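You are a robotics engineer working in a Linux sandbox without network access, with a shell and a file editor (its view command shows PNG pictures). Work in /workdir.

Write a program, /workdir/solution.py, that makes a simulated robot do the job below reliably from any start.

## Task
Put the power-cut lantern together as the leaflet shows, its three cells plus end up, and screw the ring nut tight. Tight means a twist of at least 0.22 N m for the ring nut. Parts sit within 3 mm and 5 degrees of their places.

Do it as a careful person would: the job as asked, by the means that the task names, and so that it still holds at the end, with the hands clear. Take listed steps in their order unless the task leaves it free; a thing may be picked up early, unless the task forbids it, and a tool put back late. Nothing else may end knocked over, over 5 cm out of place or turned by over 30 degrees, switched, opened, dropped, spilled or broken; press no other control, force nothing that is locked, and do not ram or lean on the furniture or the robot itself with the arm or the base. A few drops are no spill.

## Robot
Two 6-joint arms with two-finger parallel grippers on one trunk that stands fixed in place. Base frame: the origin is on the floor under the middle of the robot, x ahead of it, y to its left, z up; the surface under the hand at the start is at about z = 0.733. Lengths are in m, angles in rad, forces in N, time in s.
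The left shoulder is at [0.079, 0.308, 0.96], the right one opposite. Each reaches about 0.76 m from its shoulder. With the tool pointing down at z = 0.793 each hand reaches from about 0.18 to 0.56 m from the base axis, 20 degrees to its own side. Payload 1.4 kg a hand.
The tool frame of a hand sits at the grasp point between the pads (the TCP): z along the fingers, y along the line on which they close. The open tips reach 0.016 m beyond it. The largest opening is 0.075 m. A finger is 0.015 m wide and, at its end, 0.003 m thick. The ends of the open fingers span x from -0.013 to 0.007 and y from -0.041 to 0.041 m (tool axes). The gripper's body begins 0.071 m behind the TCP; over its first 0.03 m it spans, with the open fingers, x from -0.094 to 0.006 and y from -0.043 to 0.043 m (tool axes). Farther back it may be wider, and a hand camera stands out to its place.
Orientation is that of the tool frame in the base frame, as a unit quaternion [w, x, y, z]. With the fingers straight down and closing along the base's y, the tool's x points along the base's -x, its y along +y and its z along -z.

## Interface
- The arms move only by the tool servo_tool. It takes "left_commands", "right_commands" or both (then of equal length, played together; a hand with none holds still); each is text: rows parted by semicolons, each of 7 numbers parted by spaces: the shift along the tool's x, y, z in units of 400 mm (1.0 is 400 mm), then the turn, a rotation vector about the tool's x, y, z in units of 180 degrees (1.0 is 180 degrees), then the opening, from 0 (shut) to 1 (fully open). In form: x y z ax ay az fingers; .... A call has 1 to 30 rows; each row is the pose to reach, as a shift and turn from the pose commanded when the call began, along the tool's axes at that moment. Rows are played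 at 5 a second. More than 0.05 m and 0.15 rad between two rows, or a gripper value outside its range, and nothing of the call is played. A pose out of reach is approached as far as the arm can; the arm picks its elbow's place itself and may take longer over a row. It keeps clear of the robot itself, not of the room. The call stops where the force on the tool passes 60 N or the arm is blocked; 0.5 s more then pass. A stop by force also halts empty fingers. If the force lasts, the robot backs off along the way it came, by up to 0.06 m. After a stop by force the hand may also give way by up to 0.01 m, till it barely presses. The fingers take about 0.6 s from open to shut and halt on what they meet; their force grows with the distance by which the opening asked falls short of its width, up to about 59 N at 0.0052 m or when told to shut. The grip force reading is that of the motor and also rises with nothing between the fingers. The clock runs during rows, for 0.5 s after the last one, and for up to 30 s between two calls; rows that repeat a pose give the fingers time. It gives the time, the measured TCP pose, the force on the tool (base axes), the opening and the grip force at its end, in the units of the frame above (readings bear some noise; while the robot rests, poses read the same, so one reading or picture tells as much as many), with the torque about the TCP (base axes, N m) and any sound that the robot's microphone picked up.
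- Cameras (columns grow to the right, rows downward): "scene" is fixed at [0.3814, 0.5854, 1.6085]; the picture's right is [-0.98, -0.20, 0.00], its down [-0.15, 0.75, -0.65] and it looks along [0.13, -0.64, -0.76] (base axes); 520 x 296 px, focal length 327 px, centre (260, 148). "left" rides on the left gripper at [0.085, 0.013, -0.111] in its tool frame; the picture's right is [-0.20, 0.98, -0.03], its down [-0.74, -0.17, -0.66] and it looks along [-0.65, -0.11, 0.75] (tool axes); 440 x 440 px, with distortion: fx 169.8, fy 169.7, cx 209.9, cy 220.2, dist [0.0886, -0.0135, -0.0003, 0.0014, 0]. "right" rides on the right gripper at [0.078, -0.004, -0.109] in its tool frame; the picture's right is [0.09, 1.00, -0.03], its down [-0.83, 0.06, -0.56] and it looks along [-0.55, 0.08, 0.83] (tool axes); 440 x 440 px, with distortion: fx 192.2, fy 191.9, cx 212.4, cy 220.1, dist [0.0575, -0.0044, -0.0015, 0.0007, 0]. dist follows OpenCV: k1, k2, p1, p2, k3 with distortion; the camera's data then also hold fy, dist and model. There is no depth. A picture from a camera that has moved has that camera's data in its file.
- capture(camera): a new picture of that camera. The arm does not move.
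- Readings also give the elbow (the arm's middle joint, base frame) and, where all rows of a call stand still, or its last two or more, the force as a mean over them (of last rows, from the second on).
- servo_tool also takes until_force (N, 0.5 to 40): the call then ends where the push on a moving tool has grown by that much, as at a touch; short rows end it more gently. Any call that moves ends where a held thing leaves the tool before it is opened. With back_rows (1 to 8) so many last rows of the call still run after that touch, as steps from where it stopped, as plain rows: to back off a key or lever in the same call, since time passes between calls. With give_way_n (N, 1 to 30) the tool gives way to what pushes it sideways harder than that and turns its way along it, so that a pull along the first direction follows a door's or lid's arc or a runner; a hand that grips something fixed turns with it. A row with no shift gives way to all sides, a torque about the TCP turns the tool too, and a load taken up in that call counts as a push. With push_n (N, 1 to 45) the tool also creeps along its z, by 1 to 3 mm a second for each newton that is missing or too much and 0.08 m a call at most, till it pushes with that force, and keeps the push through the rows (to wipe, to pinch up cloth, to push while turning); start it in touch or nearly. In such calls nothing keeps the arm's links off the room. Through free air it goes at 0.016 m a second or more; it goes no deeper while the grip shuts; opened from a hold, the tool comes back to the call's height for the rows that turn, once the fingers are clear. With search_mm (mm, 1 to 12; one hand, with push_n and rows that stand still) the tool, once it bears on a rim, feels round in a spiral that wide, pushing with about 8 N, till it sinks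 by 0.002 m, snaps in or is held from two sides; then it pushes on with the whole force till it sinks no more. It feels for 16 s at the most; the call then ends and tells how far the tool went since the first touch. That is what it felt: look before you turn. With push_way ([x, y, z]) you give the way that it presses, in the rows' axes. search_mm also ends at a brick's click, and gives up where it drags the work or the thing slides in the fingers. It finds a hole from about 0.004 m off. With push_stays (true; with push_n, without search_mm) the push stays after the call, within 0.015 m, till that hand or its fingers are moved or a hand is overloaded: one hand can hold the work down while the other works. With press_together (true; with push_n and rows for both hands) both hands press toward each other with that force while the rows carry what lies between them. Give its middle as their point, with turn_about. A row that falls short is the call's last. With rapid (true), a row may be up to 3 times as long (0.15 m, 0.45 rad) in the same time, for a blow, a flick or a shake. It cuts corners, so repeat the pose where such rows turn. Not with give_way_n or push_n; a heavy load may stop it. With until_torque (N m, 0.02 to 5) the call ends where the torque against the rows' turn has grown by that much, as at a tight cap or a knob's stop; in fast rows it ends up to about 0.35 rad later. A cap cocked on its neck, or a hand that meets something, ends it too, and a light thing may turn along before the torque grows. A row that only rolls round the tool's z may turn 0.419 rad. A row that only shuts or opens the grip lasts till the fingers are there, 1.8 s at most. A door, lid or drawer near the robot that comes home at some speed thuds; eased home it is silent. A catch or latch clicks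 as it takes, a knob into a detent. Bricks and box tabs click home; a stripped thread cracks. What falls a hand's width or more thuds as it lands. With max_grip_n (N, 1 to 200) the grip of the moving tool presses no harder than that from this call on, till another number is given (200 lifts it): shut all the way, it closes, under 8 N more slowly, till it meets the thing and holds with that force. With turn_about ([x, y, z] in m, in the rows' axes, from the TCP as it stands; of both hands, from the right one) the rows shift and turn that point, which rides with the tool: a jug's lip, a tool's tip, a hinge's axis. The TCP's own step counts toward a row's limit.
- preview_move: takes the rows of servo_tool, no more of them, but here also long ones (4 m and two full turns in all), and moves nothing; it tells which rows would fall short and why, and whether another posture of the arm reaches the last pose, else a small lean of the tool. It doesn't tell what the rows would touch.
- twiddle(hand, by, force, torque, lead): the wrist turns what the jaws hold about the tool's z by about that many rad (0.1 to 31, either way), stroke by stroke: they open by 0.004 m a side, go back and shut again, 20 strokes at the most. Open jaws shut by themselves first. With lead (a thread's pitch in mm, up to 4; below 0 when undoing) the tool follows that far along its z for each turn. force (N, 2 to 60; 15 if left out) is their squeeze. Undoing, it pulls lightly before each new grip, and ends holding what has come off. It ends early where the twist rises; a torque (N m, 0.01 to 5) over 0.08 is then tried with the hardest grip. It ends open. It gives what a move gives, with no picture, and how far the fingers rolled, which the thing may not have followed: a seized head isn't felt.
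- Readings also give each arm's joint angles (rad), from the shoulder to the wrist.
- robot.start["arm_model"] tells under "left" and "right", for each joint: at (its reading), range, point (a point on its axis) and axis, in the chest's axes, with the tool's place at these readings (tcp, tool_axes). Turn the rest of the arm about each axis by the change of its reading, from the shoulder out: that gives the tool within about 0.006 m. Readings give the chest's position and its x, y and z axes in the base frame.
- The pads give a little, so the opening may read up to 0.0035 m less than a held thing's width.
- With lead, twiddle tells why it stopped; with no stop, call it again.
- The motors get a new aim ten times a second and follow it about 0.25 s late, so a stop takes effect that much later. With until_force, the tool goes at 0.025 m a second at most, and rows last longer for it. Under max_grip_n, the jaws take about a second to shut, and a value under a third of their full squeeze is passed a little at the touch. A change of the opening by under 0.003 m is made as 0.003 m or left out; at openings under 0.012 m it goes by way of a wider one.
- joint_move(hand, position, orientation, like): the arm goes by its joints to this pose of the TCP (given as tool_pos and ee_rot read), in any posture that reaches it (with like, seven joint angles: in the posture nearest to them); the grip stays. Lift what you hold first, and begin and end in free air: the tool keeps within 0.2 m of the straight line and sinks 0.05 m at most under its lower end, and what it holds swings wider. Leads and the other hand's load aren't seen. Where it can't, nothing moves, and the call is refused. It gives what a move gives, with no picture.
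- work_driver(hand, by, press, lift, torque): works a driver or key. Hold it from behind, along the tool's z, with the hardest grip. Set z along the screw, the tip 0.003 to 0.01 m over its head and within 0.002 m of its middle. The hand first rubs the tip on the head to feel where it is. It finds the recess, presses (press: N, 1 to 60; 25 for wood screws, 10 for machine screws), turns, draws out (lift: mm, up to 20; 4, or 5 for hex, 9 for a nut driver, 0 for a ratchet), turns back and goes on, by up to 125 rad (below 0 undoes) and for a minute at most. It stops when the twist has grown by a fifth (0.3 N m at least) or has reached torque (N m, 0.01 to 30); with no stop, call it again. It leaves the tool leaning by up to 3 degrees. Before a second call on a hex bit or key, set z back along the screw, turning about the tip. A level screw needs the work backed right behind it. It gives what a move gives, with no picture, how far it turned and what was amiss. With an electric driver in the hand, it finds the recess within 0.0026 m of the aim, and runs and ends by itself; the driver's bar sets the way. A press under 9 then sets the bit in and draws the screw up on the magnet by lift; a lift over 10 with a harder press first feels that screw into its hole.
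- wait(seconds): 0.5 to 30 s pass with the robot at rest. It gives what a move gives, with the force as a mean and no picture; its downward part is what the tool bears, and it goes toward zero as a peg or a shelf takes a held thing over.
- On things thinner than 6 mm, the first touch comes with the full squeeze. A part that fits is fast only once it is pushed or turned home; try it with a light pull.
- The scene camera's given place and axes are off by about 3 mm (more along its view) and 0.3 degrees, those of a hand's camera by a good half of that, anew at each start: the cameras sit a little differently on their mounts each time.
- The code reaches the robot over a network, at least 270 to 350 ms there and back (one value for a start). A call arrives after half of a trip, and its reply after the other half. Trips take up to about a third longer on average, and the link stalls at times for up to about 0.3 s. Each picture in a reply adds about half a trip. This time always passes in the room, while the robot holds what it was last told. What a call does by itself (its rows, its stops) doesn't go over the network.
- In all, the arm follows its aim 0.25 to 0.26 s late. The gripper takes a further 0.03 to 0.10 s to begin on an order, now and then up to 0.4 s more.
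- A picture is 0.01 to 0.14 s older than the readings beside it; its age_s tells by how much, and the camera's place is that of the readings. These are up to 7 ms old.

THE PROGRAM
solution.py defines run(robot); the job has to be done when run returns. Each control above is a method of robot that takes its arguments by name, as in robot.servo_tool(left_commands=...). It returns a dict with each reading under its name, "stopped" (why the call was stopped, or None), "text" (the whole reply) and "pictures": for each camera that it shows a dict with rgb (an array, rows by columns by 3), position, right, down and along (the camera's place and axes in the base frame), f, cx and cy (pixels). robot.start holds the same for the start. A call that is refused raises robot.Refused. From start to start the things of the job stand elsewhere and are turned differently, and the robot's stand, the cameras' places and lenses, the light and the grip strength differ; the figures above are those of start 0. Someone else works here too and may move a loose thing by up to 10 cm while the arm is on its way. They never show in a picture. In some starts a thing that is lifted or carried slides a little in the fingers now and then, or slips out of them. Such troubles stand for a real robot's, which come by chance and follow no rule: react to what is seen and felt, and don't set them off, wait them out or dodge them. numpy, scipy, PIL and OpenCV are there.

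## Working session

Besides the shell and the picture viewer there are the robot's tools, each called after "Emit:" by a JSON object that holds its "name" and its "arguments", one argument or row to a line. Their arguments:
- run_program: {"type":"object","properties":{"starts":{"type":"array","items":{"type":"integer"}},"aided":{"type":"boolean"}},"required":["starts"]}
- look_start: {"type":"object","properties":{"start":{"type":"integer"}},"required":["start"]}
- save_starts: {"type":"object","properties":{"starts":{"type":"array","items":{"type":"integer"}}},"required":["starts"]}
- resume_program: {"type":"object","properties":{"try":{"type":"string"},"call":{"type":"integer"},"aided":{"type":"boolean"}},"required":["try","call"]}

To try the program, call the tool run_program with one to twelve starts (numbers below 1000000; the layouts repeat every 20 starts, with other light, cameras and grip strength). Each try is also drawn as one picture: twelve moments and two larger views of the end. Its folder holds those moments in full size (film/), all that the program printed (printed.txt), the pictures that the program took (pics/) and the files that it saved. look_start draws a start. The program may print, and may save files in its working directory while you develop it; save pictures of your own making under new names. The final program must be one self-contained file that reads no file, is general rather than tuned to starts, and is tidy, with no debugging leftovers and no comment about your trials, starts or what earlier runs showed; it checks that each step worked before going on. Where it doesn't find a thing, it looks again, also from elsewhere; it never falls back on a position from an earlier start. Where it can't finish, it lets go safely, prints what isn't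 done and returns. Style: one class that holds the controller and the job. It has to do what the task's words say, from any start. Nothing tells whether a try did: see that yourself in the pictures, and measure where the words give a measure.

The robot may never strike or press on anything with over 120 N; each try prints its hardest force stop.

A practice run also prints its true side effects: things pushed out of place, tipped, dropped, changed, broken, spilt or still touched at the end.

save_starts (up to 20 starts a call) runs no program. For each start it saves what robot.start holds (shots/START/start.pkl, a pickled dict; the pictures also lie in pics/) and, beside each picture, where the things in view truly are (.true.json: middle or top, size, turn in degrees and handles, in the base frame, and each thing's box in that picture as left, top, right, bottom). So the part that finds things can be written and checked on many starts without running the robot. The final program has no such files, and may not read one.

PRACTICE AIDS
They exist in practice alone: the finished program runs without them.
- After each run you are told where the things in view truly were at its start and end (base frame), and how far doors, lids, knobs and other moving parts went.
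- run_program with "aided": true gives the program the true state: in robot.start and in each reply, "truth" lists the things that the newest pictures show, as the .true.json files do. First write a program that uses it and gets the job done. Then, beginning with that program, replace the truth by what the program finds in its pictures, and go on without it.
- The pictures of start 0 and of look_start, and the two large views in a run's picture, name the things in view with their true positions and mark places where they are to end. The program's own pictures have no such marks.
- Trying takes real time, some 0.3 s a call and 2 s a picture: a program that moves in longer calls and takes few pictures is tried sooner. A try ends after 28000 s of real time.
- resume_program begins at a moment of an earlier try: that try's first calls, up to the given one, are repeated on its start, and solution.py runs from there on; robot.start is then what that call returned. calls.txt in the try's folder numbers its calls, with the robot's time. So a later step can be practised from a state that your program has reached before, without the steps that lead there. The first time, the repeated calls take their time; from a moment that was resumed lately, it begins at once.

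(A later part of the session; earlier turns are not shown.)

Emit:
{"name": "run_program", "arguments": {
  "starts": [100,101,102,103,104,105,106,107,108,109,110,111],
  "aided": false
}}

```text
start 100: the program ran to its end; ended at 999 s after 378 calls; force stops 0; side effects: none; picture: runs/037_start100/film.png
truly, at the start (base frame, m): lantern base middle [0.545, -0.124, 0.825], turned 152.0 degrees; dry cell middle [0.451, -0.133, 0.764], turned 83.0 degrees; dry cell middle [0.476, -0.409, 0.764], turned 24.0 degrees; dry cell middle [0.499, 0.269, 0.764], turned 141.0 degrees; battery housing middle [0.612, 0.074, 0.772], turned -55.0 degrees; light tower middle [0.389, 0.17, 0.758], turned 128.0 degrees; lantern globe middle [0.396, -0.155, 0.767], turned -84.0 degrees; lantern hood middle [0.587, -0.309, 0.747], turned -175.0 degrees; ring nut middle [0.419, 0.072, 0.747], turned -102.0 degrees
truly, at the end (base frame, m): lantern base middle [0.484, -0.237, 0.825], turned 175.0 degrees; battery housing middle [0.484, -0.237, 0.788], turned -95.0 degrees; light tower middle [0.484, -0.238, 0.852], turned 61.0 degrees; lantern globe middle [0.483, -0.238, 0.849], turned -98.0 degrees; lantern hood middle [0.483, -0.238, 0.891], turned 139.0 degrees; ring nut middle [0.484, -0.237, 0.924], turned 81.0 degrees
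A step went wrong: stopped in row 11 (right hand): the held thing left the tool; the commanded pose is now the measured one.
The lantern is put together and its nut is tight.

start 101: the program ran to its end; ended at 1168 s after 413 calls; force stops 0; side effects: none; picture: runs/037_start101/film.png
truly, at the start (base frame, m): lantern base middle [0.718, 0.124, 0.828], turned -55.0 degrees; dry cell middle [0.487, 0.083, 0.766], turned -30.0 degrees; dry cell middle [0.44, 0.31, 0.766], turned 4.0 degrees; dry cell middle [0.396, 0.474, 0.766], turned 84.0 degrees; battery housing middle [0.526, 0.467, 0.775], turned -80.0 degrees; light tower middle [0.551, 0.029, 0.761], turned 170.0 degrees; lantern globe middle [0.495, -0.079, 0.77], turned -13.0 degrees; lantern hood middle [0.743, -0.143, 0.75], turned -5.0 degrees; ring nut middle [0.478, 0.011, 0.75], turned -21.0 degrees
truly, at the end (base frame, m): lantern base middle [0.457, 0.178, 0.828], turned -126.0 degrees; battery housing middle [0.457, 0.178, 0.791], turned -131.0 degrees; light tower middle [0.458, 0.178, 0.855], turned 144.0 degrees; lantern globe middle [0.457, 0.178, 0.852], turned 10.0 degrees; lantern hood middle [0.458, 0.178, 0.894], turned 21.0 degrees; ring nut middle [0.457, 0.178, 0.927], turned 64.0 degrees
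The lantern is put together and its nut is tight.

start 102: the program ran to its end; ended at 1013 s after 380 calls; force stops 0; side effects: none; picture: runs/037_start102/film.png
truly, at the start (base frame, m): lantern base middle [0.543, -0.037, 0.822], turned 20.0 degrees; dry cell middle [0.447, 0.119, 0.76], turned -84.0 degrees; dry cell middle [0.292, -0.274, 0.76], turned -2.0 degrees; dry cell middle [0.459, -0.387, 0.76], turned -174.0 degrees; battery housing middle [0.587, 0.159, 0.769], turned 169.0 degrees; light tower middle [0.46, 0.271, 0.755], turned 115.0 degrees; lantern globe middle [0.372, 0.113, 0.764], turned 37.0 degrees; lantern hood middle [0.529, -0.192, 0.744], turned -55.0 degrees; ring nut middle [0.343, -0.07, 0.744], turned -148.0 degrees
truly, at the end (base frame, m): lantern base middle [0.4, -0.113, 0.822], turned 78.0 degrees; battery housing middle [0.399, -0.113, 0.785], turned 138.0 degrees; light tower middle [0.399, -0.113, 0.849], turned 54.0 degrees; lantern globe middle [0.4, -0.113, 0.846], turned -1.0 degrees; lantern hood middle [0.399, -0.113, 0.888], turned -63.0 degrees; ring nut middle [0.4, -0.113, 0.921], turned -129.0 degrees
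A step went wrong: the globe sticks.
The lantern is put together and its nut is tight.

start 103: the program ran to its end; ended at 1037 s after 380 calls; force stops 0; side effects: none; picture: runs/037_start103/film.png
truly, at the start (base frame, m): lantern base middle [0.65, -0.083, 0.812], turned 132.0 degrees; dry cell middle [0.445, -0.18, 0.751], turned 128.0 degrees; dry cell middle [0.354, -0.009, 0.751], turned 35.0 degrees; dry cell middle [0.617, -0.337, 0.751], turned 33.0 degrees; battery housing middle [0.472, 0.02, 0.759], turned -78.0 degrees; light tower middle [0.69, -0.182, 0.745], turned -34.0 degrees; lantern globe middle [0.482, 0.129, 0.754], turned -153.0 degrees; lantern hood middle [0.688, -0.434, 0.734], turned 12.0 degrees; ring nut middle [0.538, -0.146, 0.734], turned -31.0 degrees
truly, at the end (base frame, m): lantern base middle [0.293, 0.11, 0.812], turned -176.0 degrees; battery housing middle [0.293, 0.11, 0.775], turned -45.0 degrees; light tower middle [0.293, 0.11, 0.839], turned 9.0 degrees; lantern globe middle [0.294, 0.111, 0.836], turned -140.0 degrees; lantern hood middle [0.293, 0.11, 0.878], turned 87.0 degrees; ring nut middle [0.293, 0.11, 0.911], turned -165.0 degrees
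The lantern is put together and its nut is tight.

start 104: the program ran to its end; ended at 1036 s after 380 calls; force stops 0; side effects: none; picture: runs/037_start104/film.png
truly, at the start (base frame, m): lantern base middle [0.568, -0.028, 0.82], turned -97.0 degrees; dry cell middle [0.469, 0.011, 0.758], turned -123.0 degrees; dry cell middle [0.441, -0.112, 0.758], turned 158.0 degrees; dry cell middle [0.381, -0.28, 0.758], turned -84.0 degrees; battery housing middle [0.489, 0.132, 0.767], turned -171.0 degrees; light tower middle [0.425, -0.048, 0.753], turned 147.0 degrees; lantern globe middle [0.325, 0.247, 0.762], turned 16.0 degrees; lantern hood middle [0.611, -0.311, 0.742], turned 89.0 degrees; ring nut middle [0.594, -0.202, 0.742], turned 34.0 degrees
truly, at the end (base frame, m): lantern base middle [0.355, 0.106, 0.82], turned -24.0 degrees; battery housing middle [0.356, 0.106, 0.783], turned 152.0 degrees; light tower middle [0.355, 0.105, 0.847], turned 153.0 degrees; lantern globe middle [0.355, 0.105, 0.844], turned 15.0 degrees; lantern hood middle [0.355, 0.105, 0.885], turned 135.0 degrees; ring nut middle [0.355, 0.106, 0.918], turned -156.0 degrees
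The lantern is put together and its nut is tight.

start 105: the program ran to its end; ended at 960 s after 357 calls; force stops 0; side effects: none; picture: runs/037_start105/film.png
truly, at the start (base frame, m): lantern base middle [0.327, -0.376, 0.813], turned -27.0 degrees; dry cell middle [0.459, -0.128, 0.752], turned 70.0 degrees; dry cell middle [0.431, -0.447, 0.752], turned -105.0 degrees; dry cell middle [0.49, 0.211, 0.752], turned 70.0 degrees; battery housing middle [0.539, 0.068, 0.76], turned 4.0 degrees; light tower middle [0.384, 0.072, 0.746], turned 167.0 degrees; lantern globe middle [0.417, -0.248, 0.755], turned 6.0 degrees; lantern hood middle [0.519, -0.22, 0.735], turned -177.0 degrees; ring nut middle [0.469, -0.373, 0.735], turned -176.0 degrees
truly, at the end (base frame, m): lantern base middle [0.378, -0.027, 0.813], turned 65.0 degrees; battery housing middle [0.378, -0.027, 0.776], turned -21.0 degrees; light tower middle [0.378, -0.027, 0.84], turned -177.0 degrees; lantern globe middle [0.378, -0.027, 0.837], turned 37.0 degrees; lantern hood middle [0.378, -0.027, 0.879], turned -140.0 degrees; ring nut middle [0.378, -0.027, 0.912], turned 111.0 degrees
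The lantern is put together and its nut is tight.

start 106: the program ran to its end; ended at 906 s after 329 calls; force stops 0; side effects: none; picture: runs/037_start106/film.png
truly, at the start (base frame, m): lantern base middle [0.478, -0.182, 0.82], turned -27.0 degrees; dry cell middle [0.507, -0.013, 0.758], turned -37.0 degrees; dry cell middle [0.472, 0.193, 0.758], turned 164.0 degrees; dry cell middle [0.39, -0.362, 0.758], turned -17.0 degrees; battery housing middle [0.656, -0.02, 0.767], turned 86.0 degrees; light tower middle [0.359, -0.456, 0.753], turned -11.0 degrees; lantern globe middle [0.613, 0.162, 0.762], turned -91.0 degrees; lantern hood middle [0.494, -0.409, 0.742], turned 78.0 degrees; ring nut middle [0.445, -0.077, 0.742], turned 19.0 degrees
truly, at the end (base frame, m): lantern base middle [0.477, -0.184, 0.82], turned -31.0 degrees; battery housing middle [0.477, -0.185, 0.783], turned 59.0 degrees; light tower middle [0.477, -0.184, 0.847], turned 83.0 degrees; lantern globe middle [0.477, -0.185, 0.844], turned -129.0 degrees; lantern hood middle [0.477, -0.184, 0.885], turned 106.0 degrees; ring nut middle [0.477, -0.184, 0.918], turned 116.0 degrees
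The lantern is put together and its nut is tight.

start 107: the program ran to its end; ended at 1010 s after 368 calls; force stops 0; side effects: none; picture: runs/037_start107/film.png
truly, at the start (base frame, m): lantern base middle [0.518, 0.05, 0.822], turned 50.0 degrees; dry cell middle [0.429, -0.118, 0.761], turned 168.0 degrees; dry cell middle [0.355, 0.259, 0.761], turned -62.0 degrees; dry cell middle [0.492, -0.128, 0.761], turned 96.0 degrees; battery housing middle [0.545, 0.335, 0.769], turned -171.0 degrees; light tower middle [0.572, 0.189, 0.755], turned 142.0 degrees; lantern globe middle [0.555, -0.205, 0.764], turned 72.0 degrees; lantern hood middle [0.676, -0.147, 0.744], turned -11.0 degrees; ring nut middle [0.681, 0.073, 0.744], turned -7.0 degrees
truly, at the end (base frame, m): lantern base middle [0.398, 0.082, 0.822], turned -29.0 degrees; battery housing middle [0.397, 0.082, 0.785], turned 175.0 degrees; light tower middle [0.397, 0.082, 0.849], turned 123.0 degrees; lantern globe middle [0.397, 0.083, 0.846], turned 119.0 degrees; lantern hood middle [0.397, 0.082, 0.888], turned 19.0 degrees; ring nut middle [0.398, 0.082, 0.921], turned 121.0 degrees
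The lantern is put together and its nut is tight.

start 108: the program ran to its end; ended at 1221 s after 456 calls; force stops 0; side effects: none; picture: runs/037_start108/film.png
truly, at the start (base frame, m): lantern base middle [0.486, -0.035, 0.818], turned -53.0 degrees; dry cell middle [0.642, 0.105, 0.757], turned -63.0 degrees; dry cell middle [0.44, 0.203, 0.757], turned -156.0 degrees; dry cell middle [0.52, 0.184, 0.757], turned 4.0 degrees; battery housing middle [0.468, 0.29, 0.765], turned -106.0 degrees; light tower middle [0.512, -0.167, 0.751], turned -20.0 degrees; lantern globe middle [0.704, 0.047, 0.76], turned -95.0 degrees; lantern hood middle [0.694, -0.097, 0.74], turned 29.0 degrees; ring nut middle [0.464, -0.185, 0.74], turned -11.0 degrees
truly, at the end (base frame, m): lantern base middle [0.464, 0.086, 0.818], turned -55.0 degrees; battery housing middle [0.464, 0.086, 0.781], turned -140.0 degrees; light tower middle [0.464, 0.086, 0.845], turned 6.0 degrees; lantern globe middle [0.464, 0.085, 0.842], turned -104.0 degrees; lantern hood middle [0.463, 0.086, 0.884], turned 56.0 degrees; ring nut middle [0.464, 0.086, 0.917], turned -166.0 degrees
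A step went wrong: the housing isn't where it was.
A step went wrong: stopped in row 8 (right hand): the held thing left the tool; the commanded pose is now the measured one.
The lantern is put together and its nut is tight.

start 109: the program ran to its end; ended at 1030 s after 367 calls; force stops 0; side effects: none; picture: runs/037_start109/film.png
truly, at the start (base frame, m): lantern base middle [0.646, -0.01, 0.829], turned 111.0 degrees; dry cell middle [0.435, -0.008, 0.767], turned 116.0 degrees; dry cell middle [0.641, -0.315, 0.767], turned -7.0 degrees; dry cell middle [0.365, 0.033, 0.767], turned -44.0 degrees; battery housing middle [0.501, 0.144, 0.776], turned -94.0 degrees; light tower middle [0.496, -0.104, 0.762], turned 93.0 degrees; lantern globe middle [0.421, 0.312, 0.771], turned 17.0 degrees; lantern hood middle [0.759, -0.175, 0.751], turned -16.0 degrees; ring nut middle [0.461, -0.129, 0.751], turned 113.0 degrees
truly, at the end (base frame, m): lantern base middle [0.369, 0.133, 0.829], turned 120.0 degrees; battery housing middle [0.369, 0.132, 0.792], turned -110.0 degrees; light tower middle [0.369, 0.132, 0.856], turned 122.0 degrees; lantern globe middle [0.369, 0.132, 0.853], turned -41.0 degrees; lantern hood middle [0.368, 0.132, 0.895], turned 23.0 degrees; ring nut middle [0.369, 0.133, 0.927], turned -153.0 degrees
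The lantern is put together and its nut is tight.

start 110: the program ran to its end; ended at 1100 s after 412 calls; force stops 0; side effects: none; picture: runs/037_start110/film.png
truly, at the start (base frame, m): lantern base middle [0.597, 0.088, 0.816], turned 139.0 degrees; dry cell middle [0.406, 0.019, 0.755], turned 14.0 degrees; dry cell middle [0.514, -0.104, 0.755], turned -52.0 degrees; dry cell middle [0.678, -0.226, 0.755], turned -106.0 degrees; battery housing middle [0.489, 0.233, 0.763], turned 149.0 degrees; light tower middle [0.358, 0.198, 0.749], turned 178.0 degrees; lantern globe middle [0.294, 0.063, 0.758], turned -155.0 degrees; lantern hood middle [0.669, -0.078, 0.738], turned -14.0 degrees; ring nut middle [0.565, -0.193, 0.738], turned 114.0 degrees
truly, at the end (base frame, m): lantern base middle [0.488, 0.091, 0.816], turned 53.0 degrees; battery housing middle [0.489, 0.091, 0.779], turned 124.0 degrees; light tower middle [0.488, 0.091, 0.843], turned -149.0 degrees; lantern globe middle [0.489, 0.091, 0.84], turned 124.0 degrees; lantern hood middle [0.488, 0.091, 0.882], turned -7.0 degrees; ring nut middle [0.488, 0.091, 0.915], turned 175.0 degrees
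A step went wrong: the cell isn't where it was.
The lantern is put together and its nut is tight.

start 111: the program ran to its end; ended at 1157 s after 402 calls; force stops 0; side effects: none; picture: runs/037_start111/film.png
truly, at the start (base frame, m): lantern base middle [0.605, -0.058, 0.826], turned 105.0 degrees; dry cell middle [0.579, -0.196, 0.764], turned -95.0 degrees; dry cell middle [0.483, -0.045, 0.764], turned -162.0 degrees; dry cell middle [0.482, 0.076, 0.764], turned 31.0 degrees; battery housing middle [0.537, 0.246, 0.773], turned -99.0 degrees; light tower middle [0.551, 0.073, 0.759], turned -148.0 degrees; lantern globe middle [0.419, -0.071, 0.768], turned -133.0 degrees; lantern hood middle [0.754, -0.159, 0.748], turned 18.0 degrees; ring nut middle [0.46, -0.225, 0.748], turned 50.0 degrees
truly, at the end (base frame, m): lantern base middle [0.407, 0.151, 0.826], turned 99.0 degrees; battery housing middle [0.407, 0.151, 0.789], turned -150.0 degrees; light tower middle [0.407, 0.151, 0.853], turned -112.0 degrees; lantern globe middle [0.407, 0.15, 0.85], turned -118.0 degrees; lantern hood middle [0.406, 0.151, 0.892], turned 47.0 degrees; ring nut middle [0.407, 0.151, 0.924], turned -164.0 degrees
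A step went wrong: the base isn't where it was.
The lantern is put together and its nut is tight.
```

View /workdir/runs/037_start100/film.png

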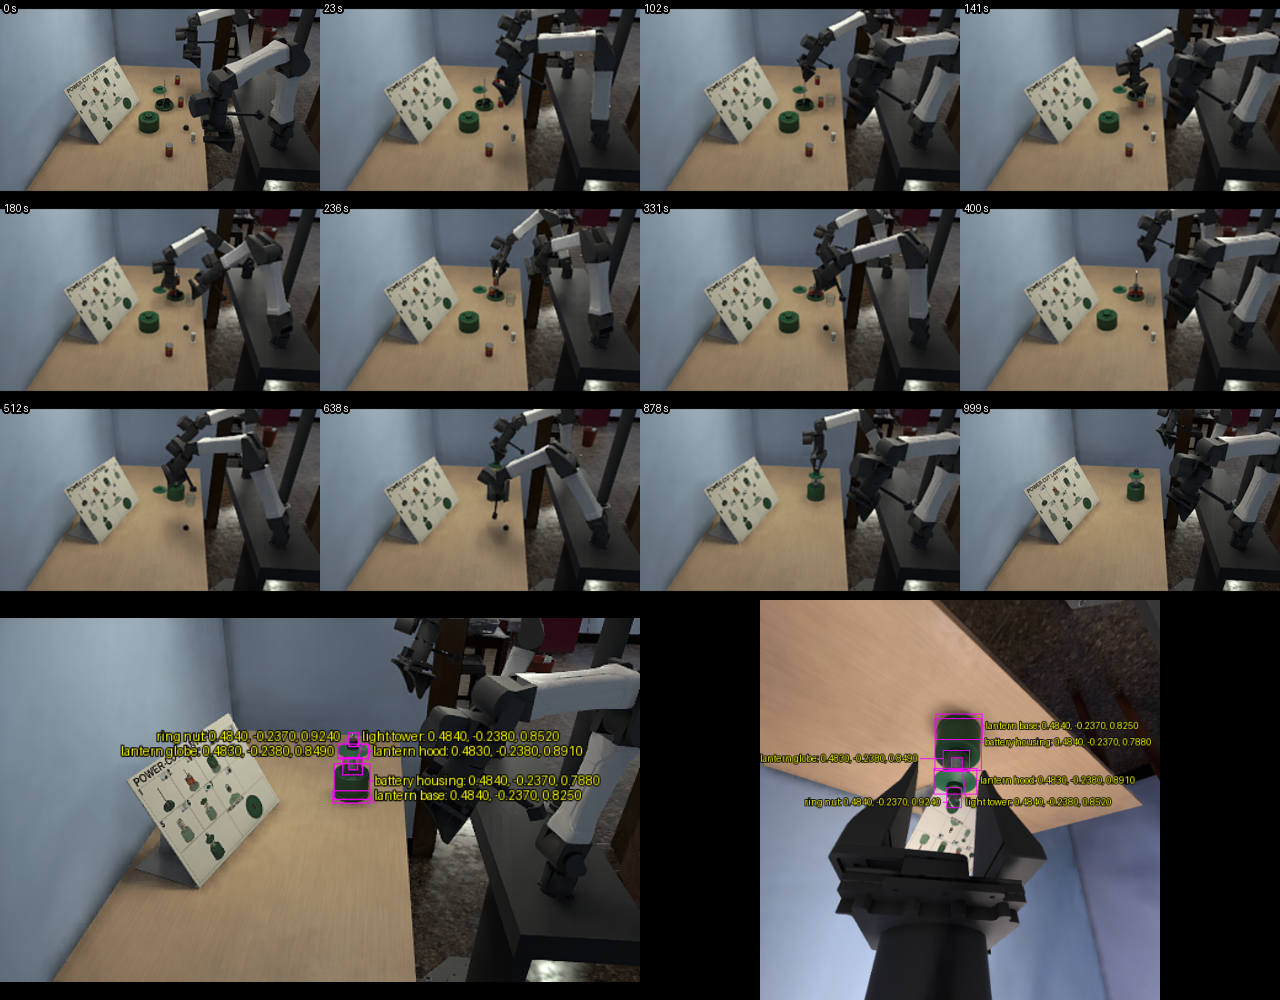

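```bash
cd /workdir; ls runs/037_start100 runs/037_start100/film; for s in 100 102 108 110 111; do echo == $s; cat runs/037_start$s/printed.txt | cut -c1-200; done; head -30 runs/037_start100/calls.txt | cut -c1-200
```

```text
runs/037_start100:
calls.txt
film
film.png
pics
printed.txt
solution.py

runs/037_start100/film:
00_0s.png
01_23s.png
02_102s.png
03_141s.png
04_180s.png
05_236s.png
06_331s.png
07_400s.png
08_512s.png
09_638s.png
10_878s.png
11_999s.png
== 100
A step went wrong: stopped in row 11 (right hand): the held thing left the tool; the commanded pose is now the measured one.
The lantern is put together and its nut is tight.
== 102
A step went wrong: the globe sticks.
The lantern is put together and its nut is tight.
== 108
A step went wrong: the housing isn't where it was.
A step went wrong: stopped in row 8 (right hand): the held thing left the tool; the commanded pose is now the measured one.
The lantern is put together and its nut is tight.
== 110
A step went wrong: the cell isn't where it was.
The lantern is put together and its nut is tight.
== 111
A step went wrong: the base isn't where it was.
The lantern is put together and its nut is tight.
1 3.6 s servo_tool
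2 7.0 s servo_tool
3 7.3 s capture
4 11.8 s servo_tool
5 12.1 s capture
6 14.2 s servo_tool
7 14.5 s capture
8 18.7 s servo_tool
9 19.0 s capture
10 23.3 s servo_tool
11 23.6 s capture
12 29.4 s servo_tool
13 29.7 s capture
14 35.9 s servo_tool
15 36.2 s capture
16 68.2 s servo_tool
17 68.5 s capture
18 76.0 s servo_tool
19 76.3 s capture
20 94.7 s servo_tool
21 98.9 s servo_tool
22 99.2 s capture
23 102.5 s servo_tool
24 102.7 s capture
25 105.2 s servo_tool
26 107.8 s servo_tool
27 111.2 s servo_tool
28 114.4 s servo_tool
29 114.7 s capture
30 119.8 s servo_tool
```

```bash
cd /workdir && ls runs/037_start100/pics | wc -l; ls runs/037_start100/pics | head -8; cat dev/mont.py; grep -n "def " solution.py | sed 's/^\([0-9]*\): *def /\1 /' | cut -d'(' -f1 | tr '\n' ';'; cat runs/037_start100/pics/$(ls runs/037_start100/pics | grep json | sed -n 8p)
```

```text
218
000_left.json
000_left.png
000_right.json
000_right.png
000_scene.json
000_scene.png
004_scene.json
004_scene.png
import sys,cv2,numpy as np,glob,os
def mont(ims,cols,out,scale=1):
    h=max(i.shape[0] for i in ims); w=max(i.shape[1] for i in ims)
    rows=(len(ims)+cols-1)//cols; M=np.zeros((rows*h,cols*w,3),np.uint8)
    for k,i in enumerate(ims): M[k//cols*h:k//cols*h+i.shape[0],k%cols*w:k%cols*w+i.shape[1]]=i
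    if scale!=1: M=cv2.resize(M,None,fx=scale,fy=scale,interpolation=cv2.INTER_CUBIC if scale>1 else cv2.INTER_AREA)
    cv2.imwrite(out,M)
if __name__=='__main__':
    # mont.py cols scale crop(x0,y0,x1,y1|-) files...
    cols=int(sys.argv[1]); sc=float(sys.argv[2]); crop=sys.argv[3]; ims=[]
    for f in sys.argv[4:]:
        i=cv2.imread(f)
        if f.endswith('_left.png') or f.endswith('_right.png'): i=i[::-1,::-1].copy()
        if crop!='-':
            x0,y0,x1,y1=map(int,crop.split(',')); i=i[y0:y1,x0:x1]
        g=float(os.environ.get('G',1)); i=(255*(i/255.)**g).astype(np.uint8)
        i=cv2.resize(i,None,fx=sc,fy=sc,interpolation=cv2.INTER_CUBIC if sc>=1 else cv2.INTER_AREA)
        cv2.putText(i,os.path.basename(f)[:-4],(3,12),0,0.4,(0,255,255),1); ims.append(i)
    mont(ims,cols,'/tmp/a.png')
144 turn;149 spin;154 twist;159 unit;163 aim;168 lean;173 pose;181 place_of;185 axes_of;189 inverse;193 carry;199 nudge;205 step_of;210 lever;216 grid;227 __init__;245 add_arm;260 other;263 load;267 holder;271 riders;275 others;281 add_frame;289 attach;297 forget;302 loosened;311 refresh;322 slopes;330 correct;338 belief;343 adopt;351 learn;361 chain;377 unchain;394 jacobian;400 leverage;404 bend;408 hand_at;412 solve;420 read_pose;424 read_joints;435 width;440 play;461 hold_still;469 track;481 bearing;485 lag;489 follow;511 weigh;517 length;524 eased;529 slide;538 set_fingers;548 read_profile;557 pieces;568 solid_edges;598 solid_hides;620 hand_balls;633 part_balls;644 body_balls;660 camera_pose;664 snap;677 balance;685 make_maps;695 project;710 sample;714 screened;721 visible;733 outline;747 edge_pixels;755 crossings;769 edge_slopes;781 fit;804 faces;820 sketch;828 laden;833 stock_sketch;846 alignment;851 likeness;864 glance;876 resting;884 middle;887 footroom;893 likely_places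;907 proposals;921 judge;930 polish;946 search;961 catch;987 look;1011 trace;1022 check;1036 missing;1039 discover;1051 rest_doubt;1055 lookout;1059 look_about;1068 first_survey;1088 outside;1093 bareness;1107 survey;1126 seen_seated;1139 gaps;1149 clearance;1158 tightness;1163 hardship;1186 way_back;1190 crowding;1202 detours;1214 unease;1218 travel;1220 stretch;1241 park;1248 approach;1260 grasps;1266 gape;1270 holds;1288 landing;1299 symmetry;1304 rise;1308 seats;1314 free_spots;1319 rests;1328 route;1352 overreach;1357 outlook;1371 sites;1379 better_site;1401 settle;1409 grips;1413 pick;1415 tool;1434 hoist;1458 watch;1482 over;1486 bring;1496 release;1501 put_down;1514 height;1518 offset;1522 tie;1529 feel;1540 lower;1550 thread;1562 insert;1586 leave;1595 pulls;1611 drag;1613 touch;1634 on_nut;1638 most_press;1642 best_stroke;1660 circle;1665 growth;1669 wind;1688 screw;1716 loose;1720 next_leg;1730 clearing;1732 free;1747 plan;1766 advance;1785 recover;1799 retire;1805 with_each_arm;1813 work;1830 run;{"position": [0.3048, -0.232, 1.0689], "right": [-0.3851, 0.9201, -0.072], "down": [0.2916, 0.1953, 0.9364], "along": [0.8756, 0.3396, -0.3436], "f": 204.4, "cx": 214.7, "cy": 224.3, "fy": 204.9, "dist": [0.0187, -0.0102, 0.0016, -0.0007, 0], "model": "radial", "age_s": 0.13}
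```

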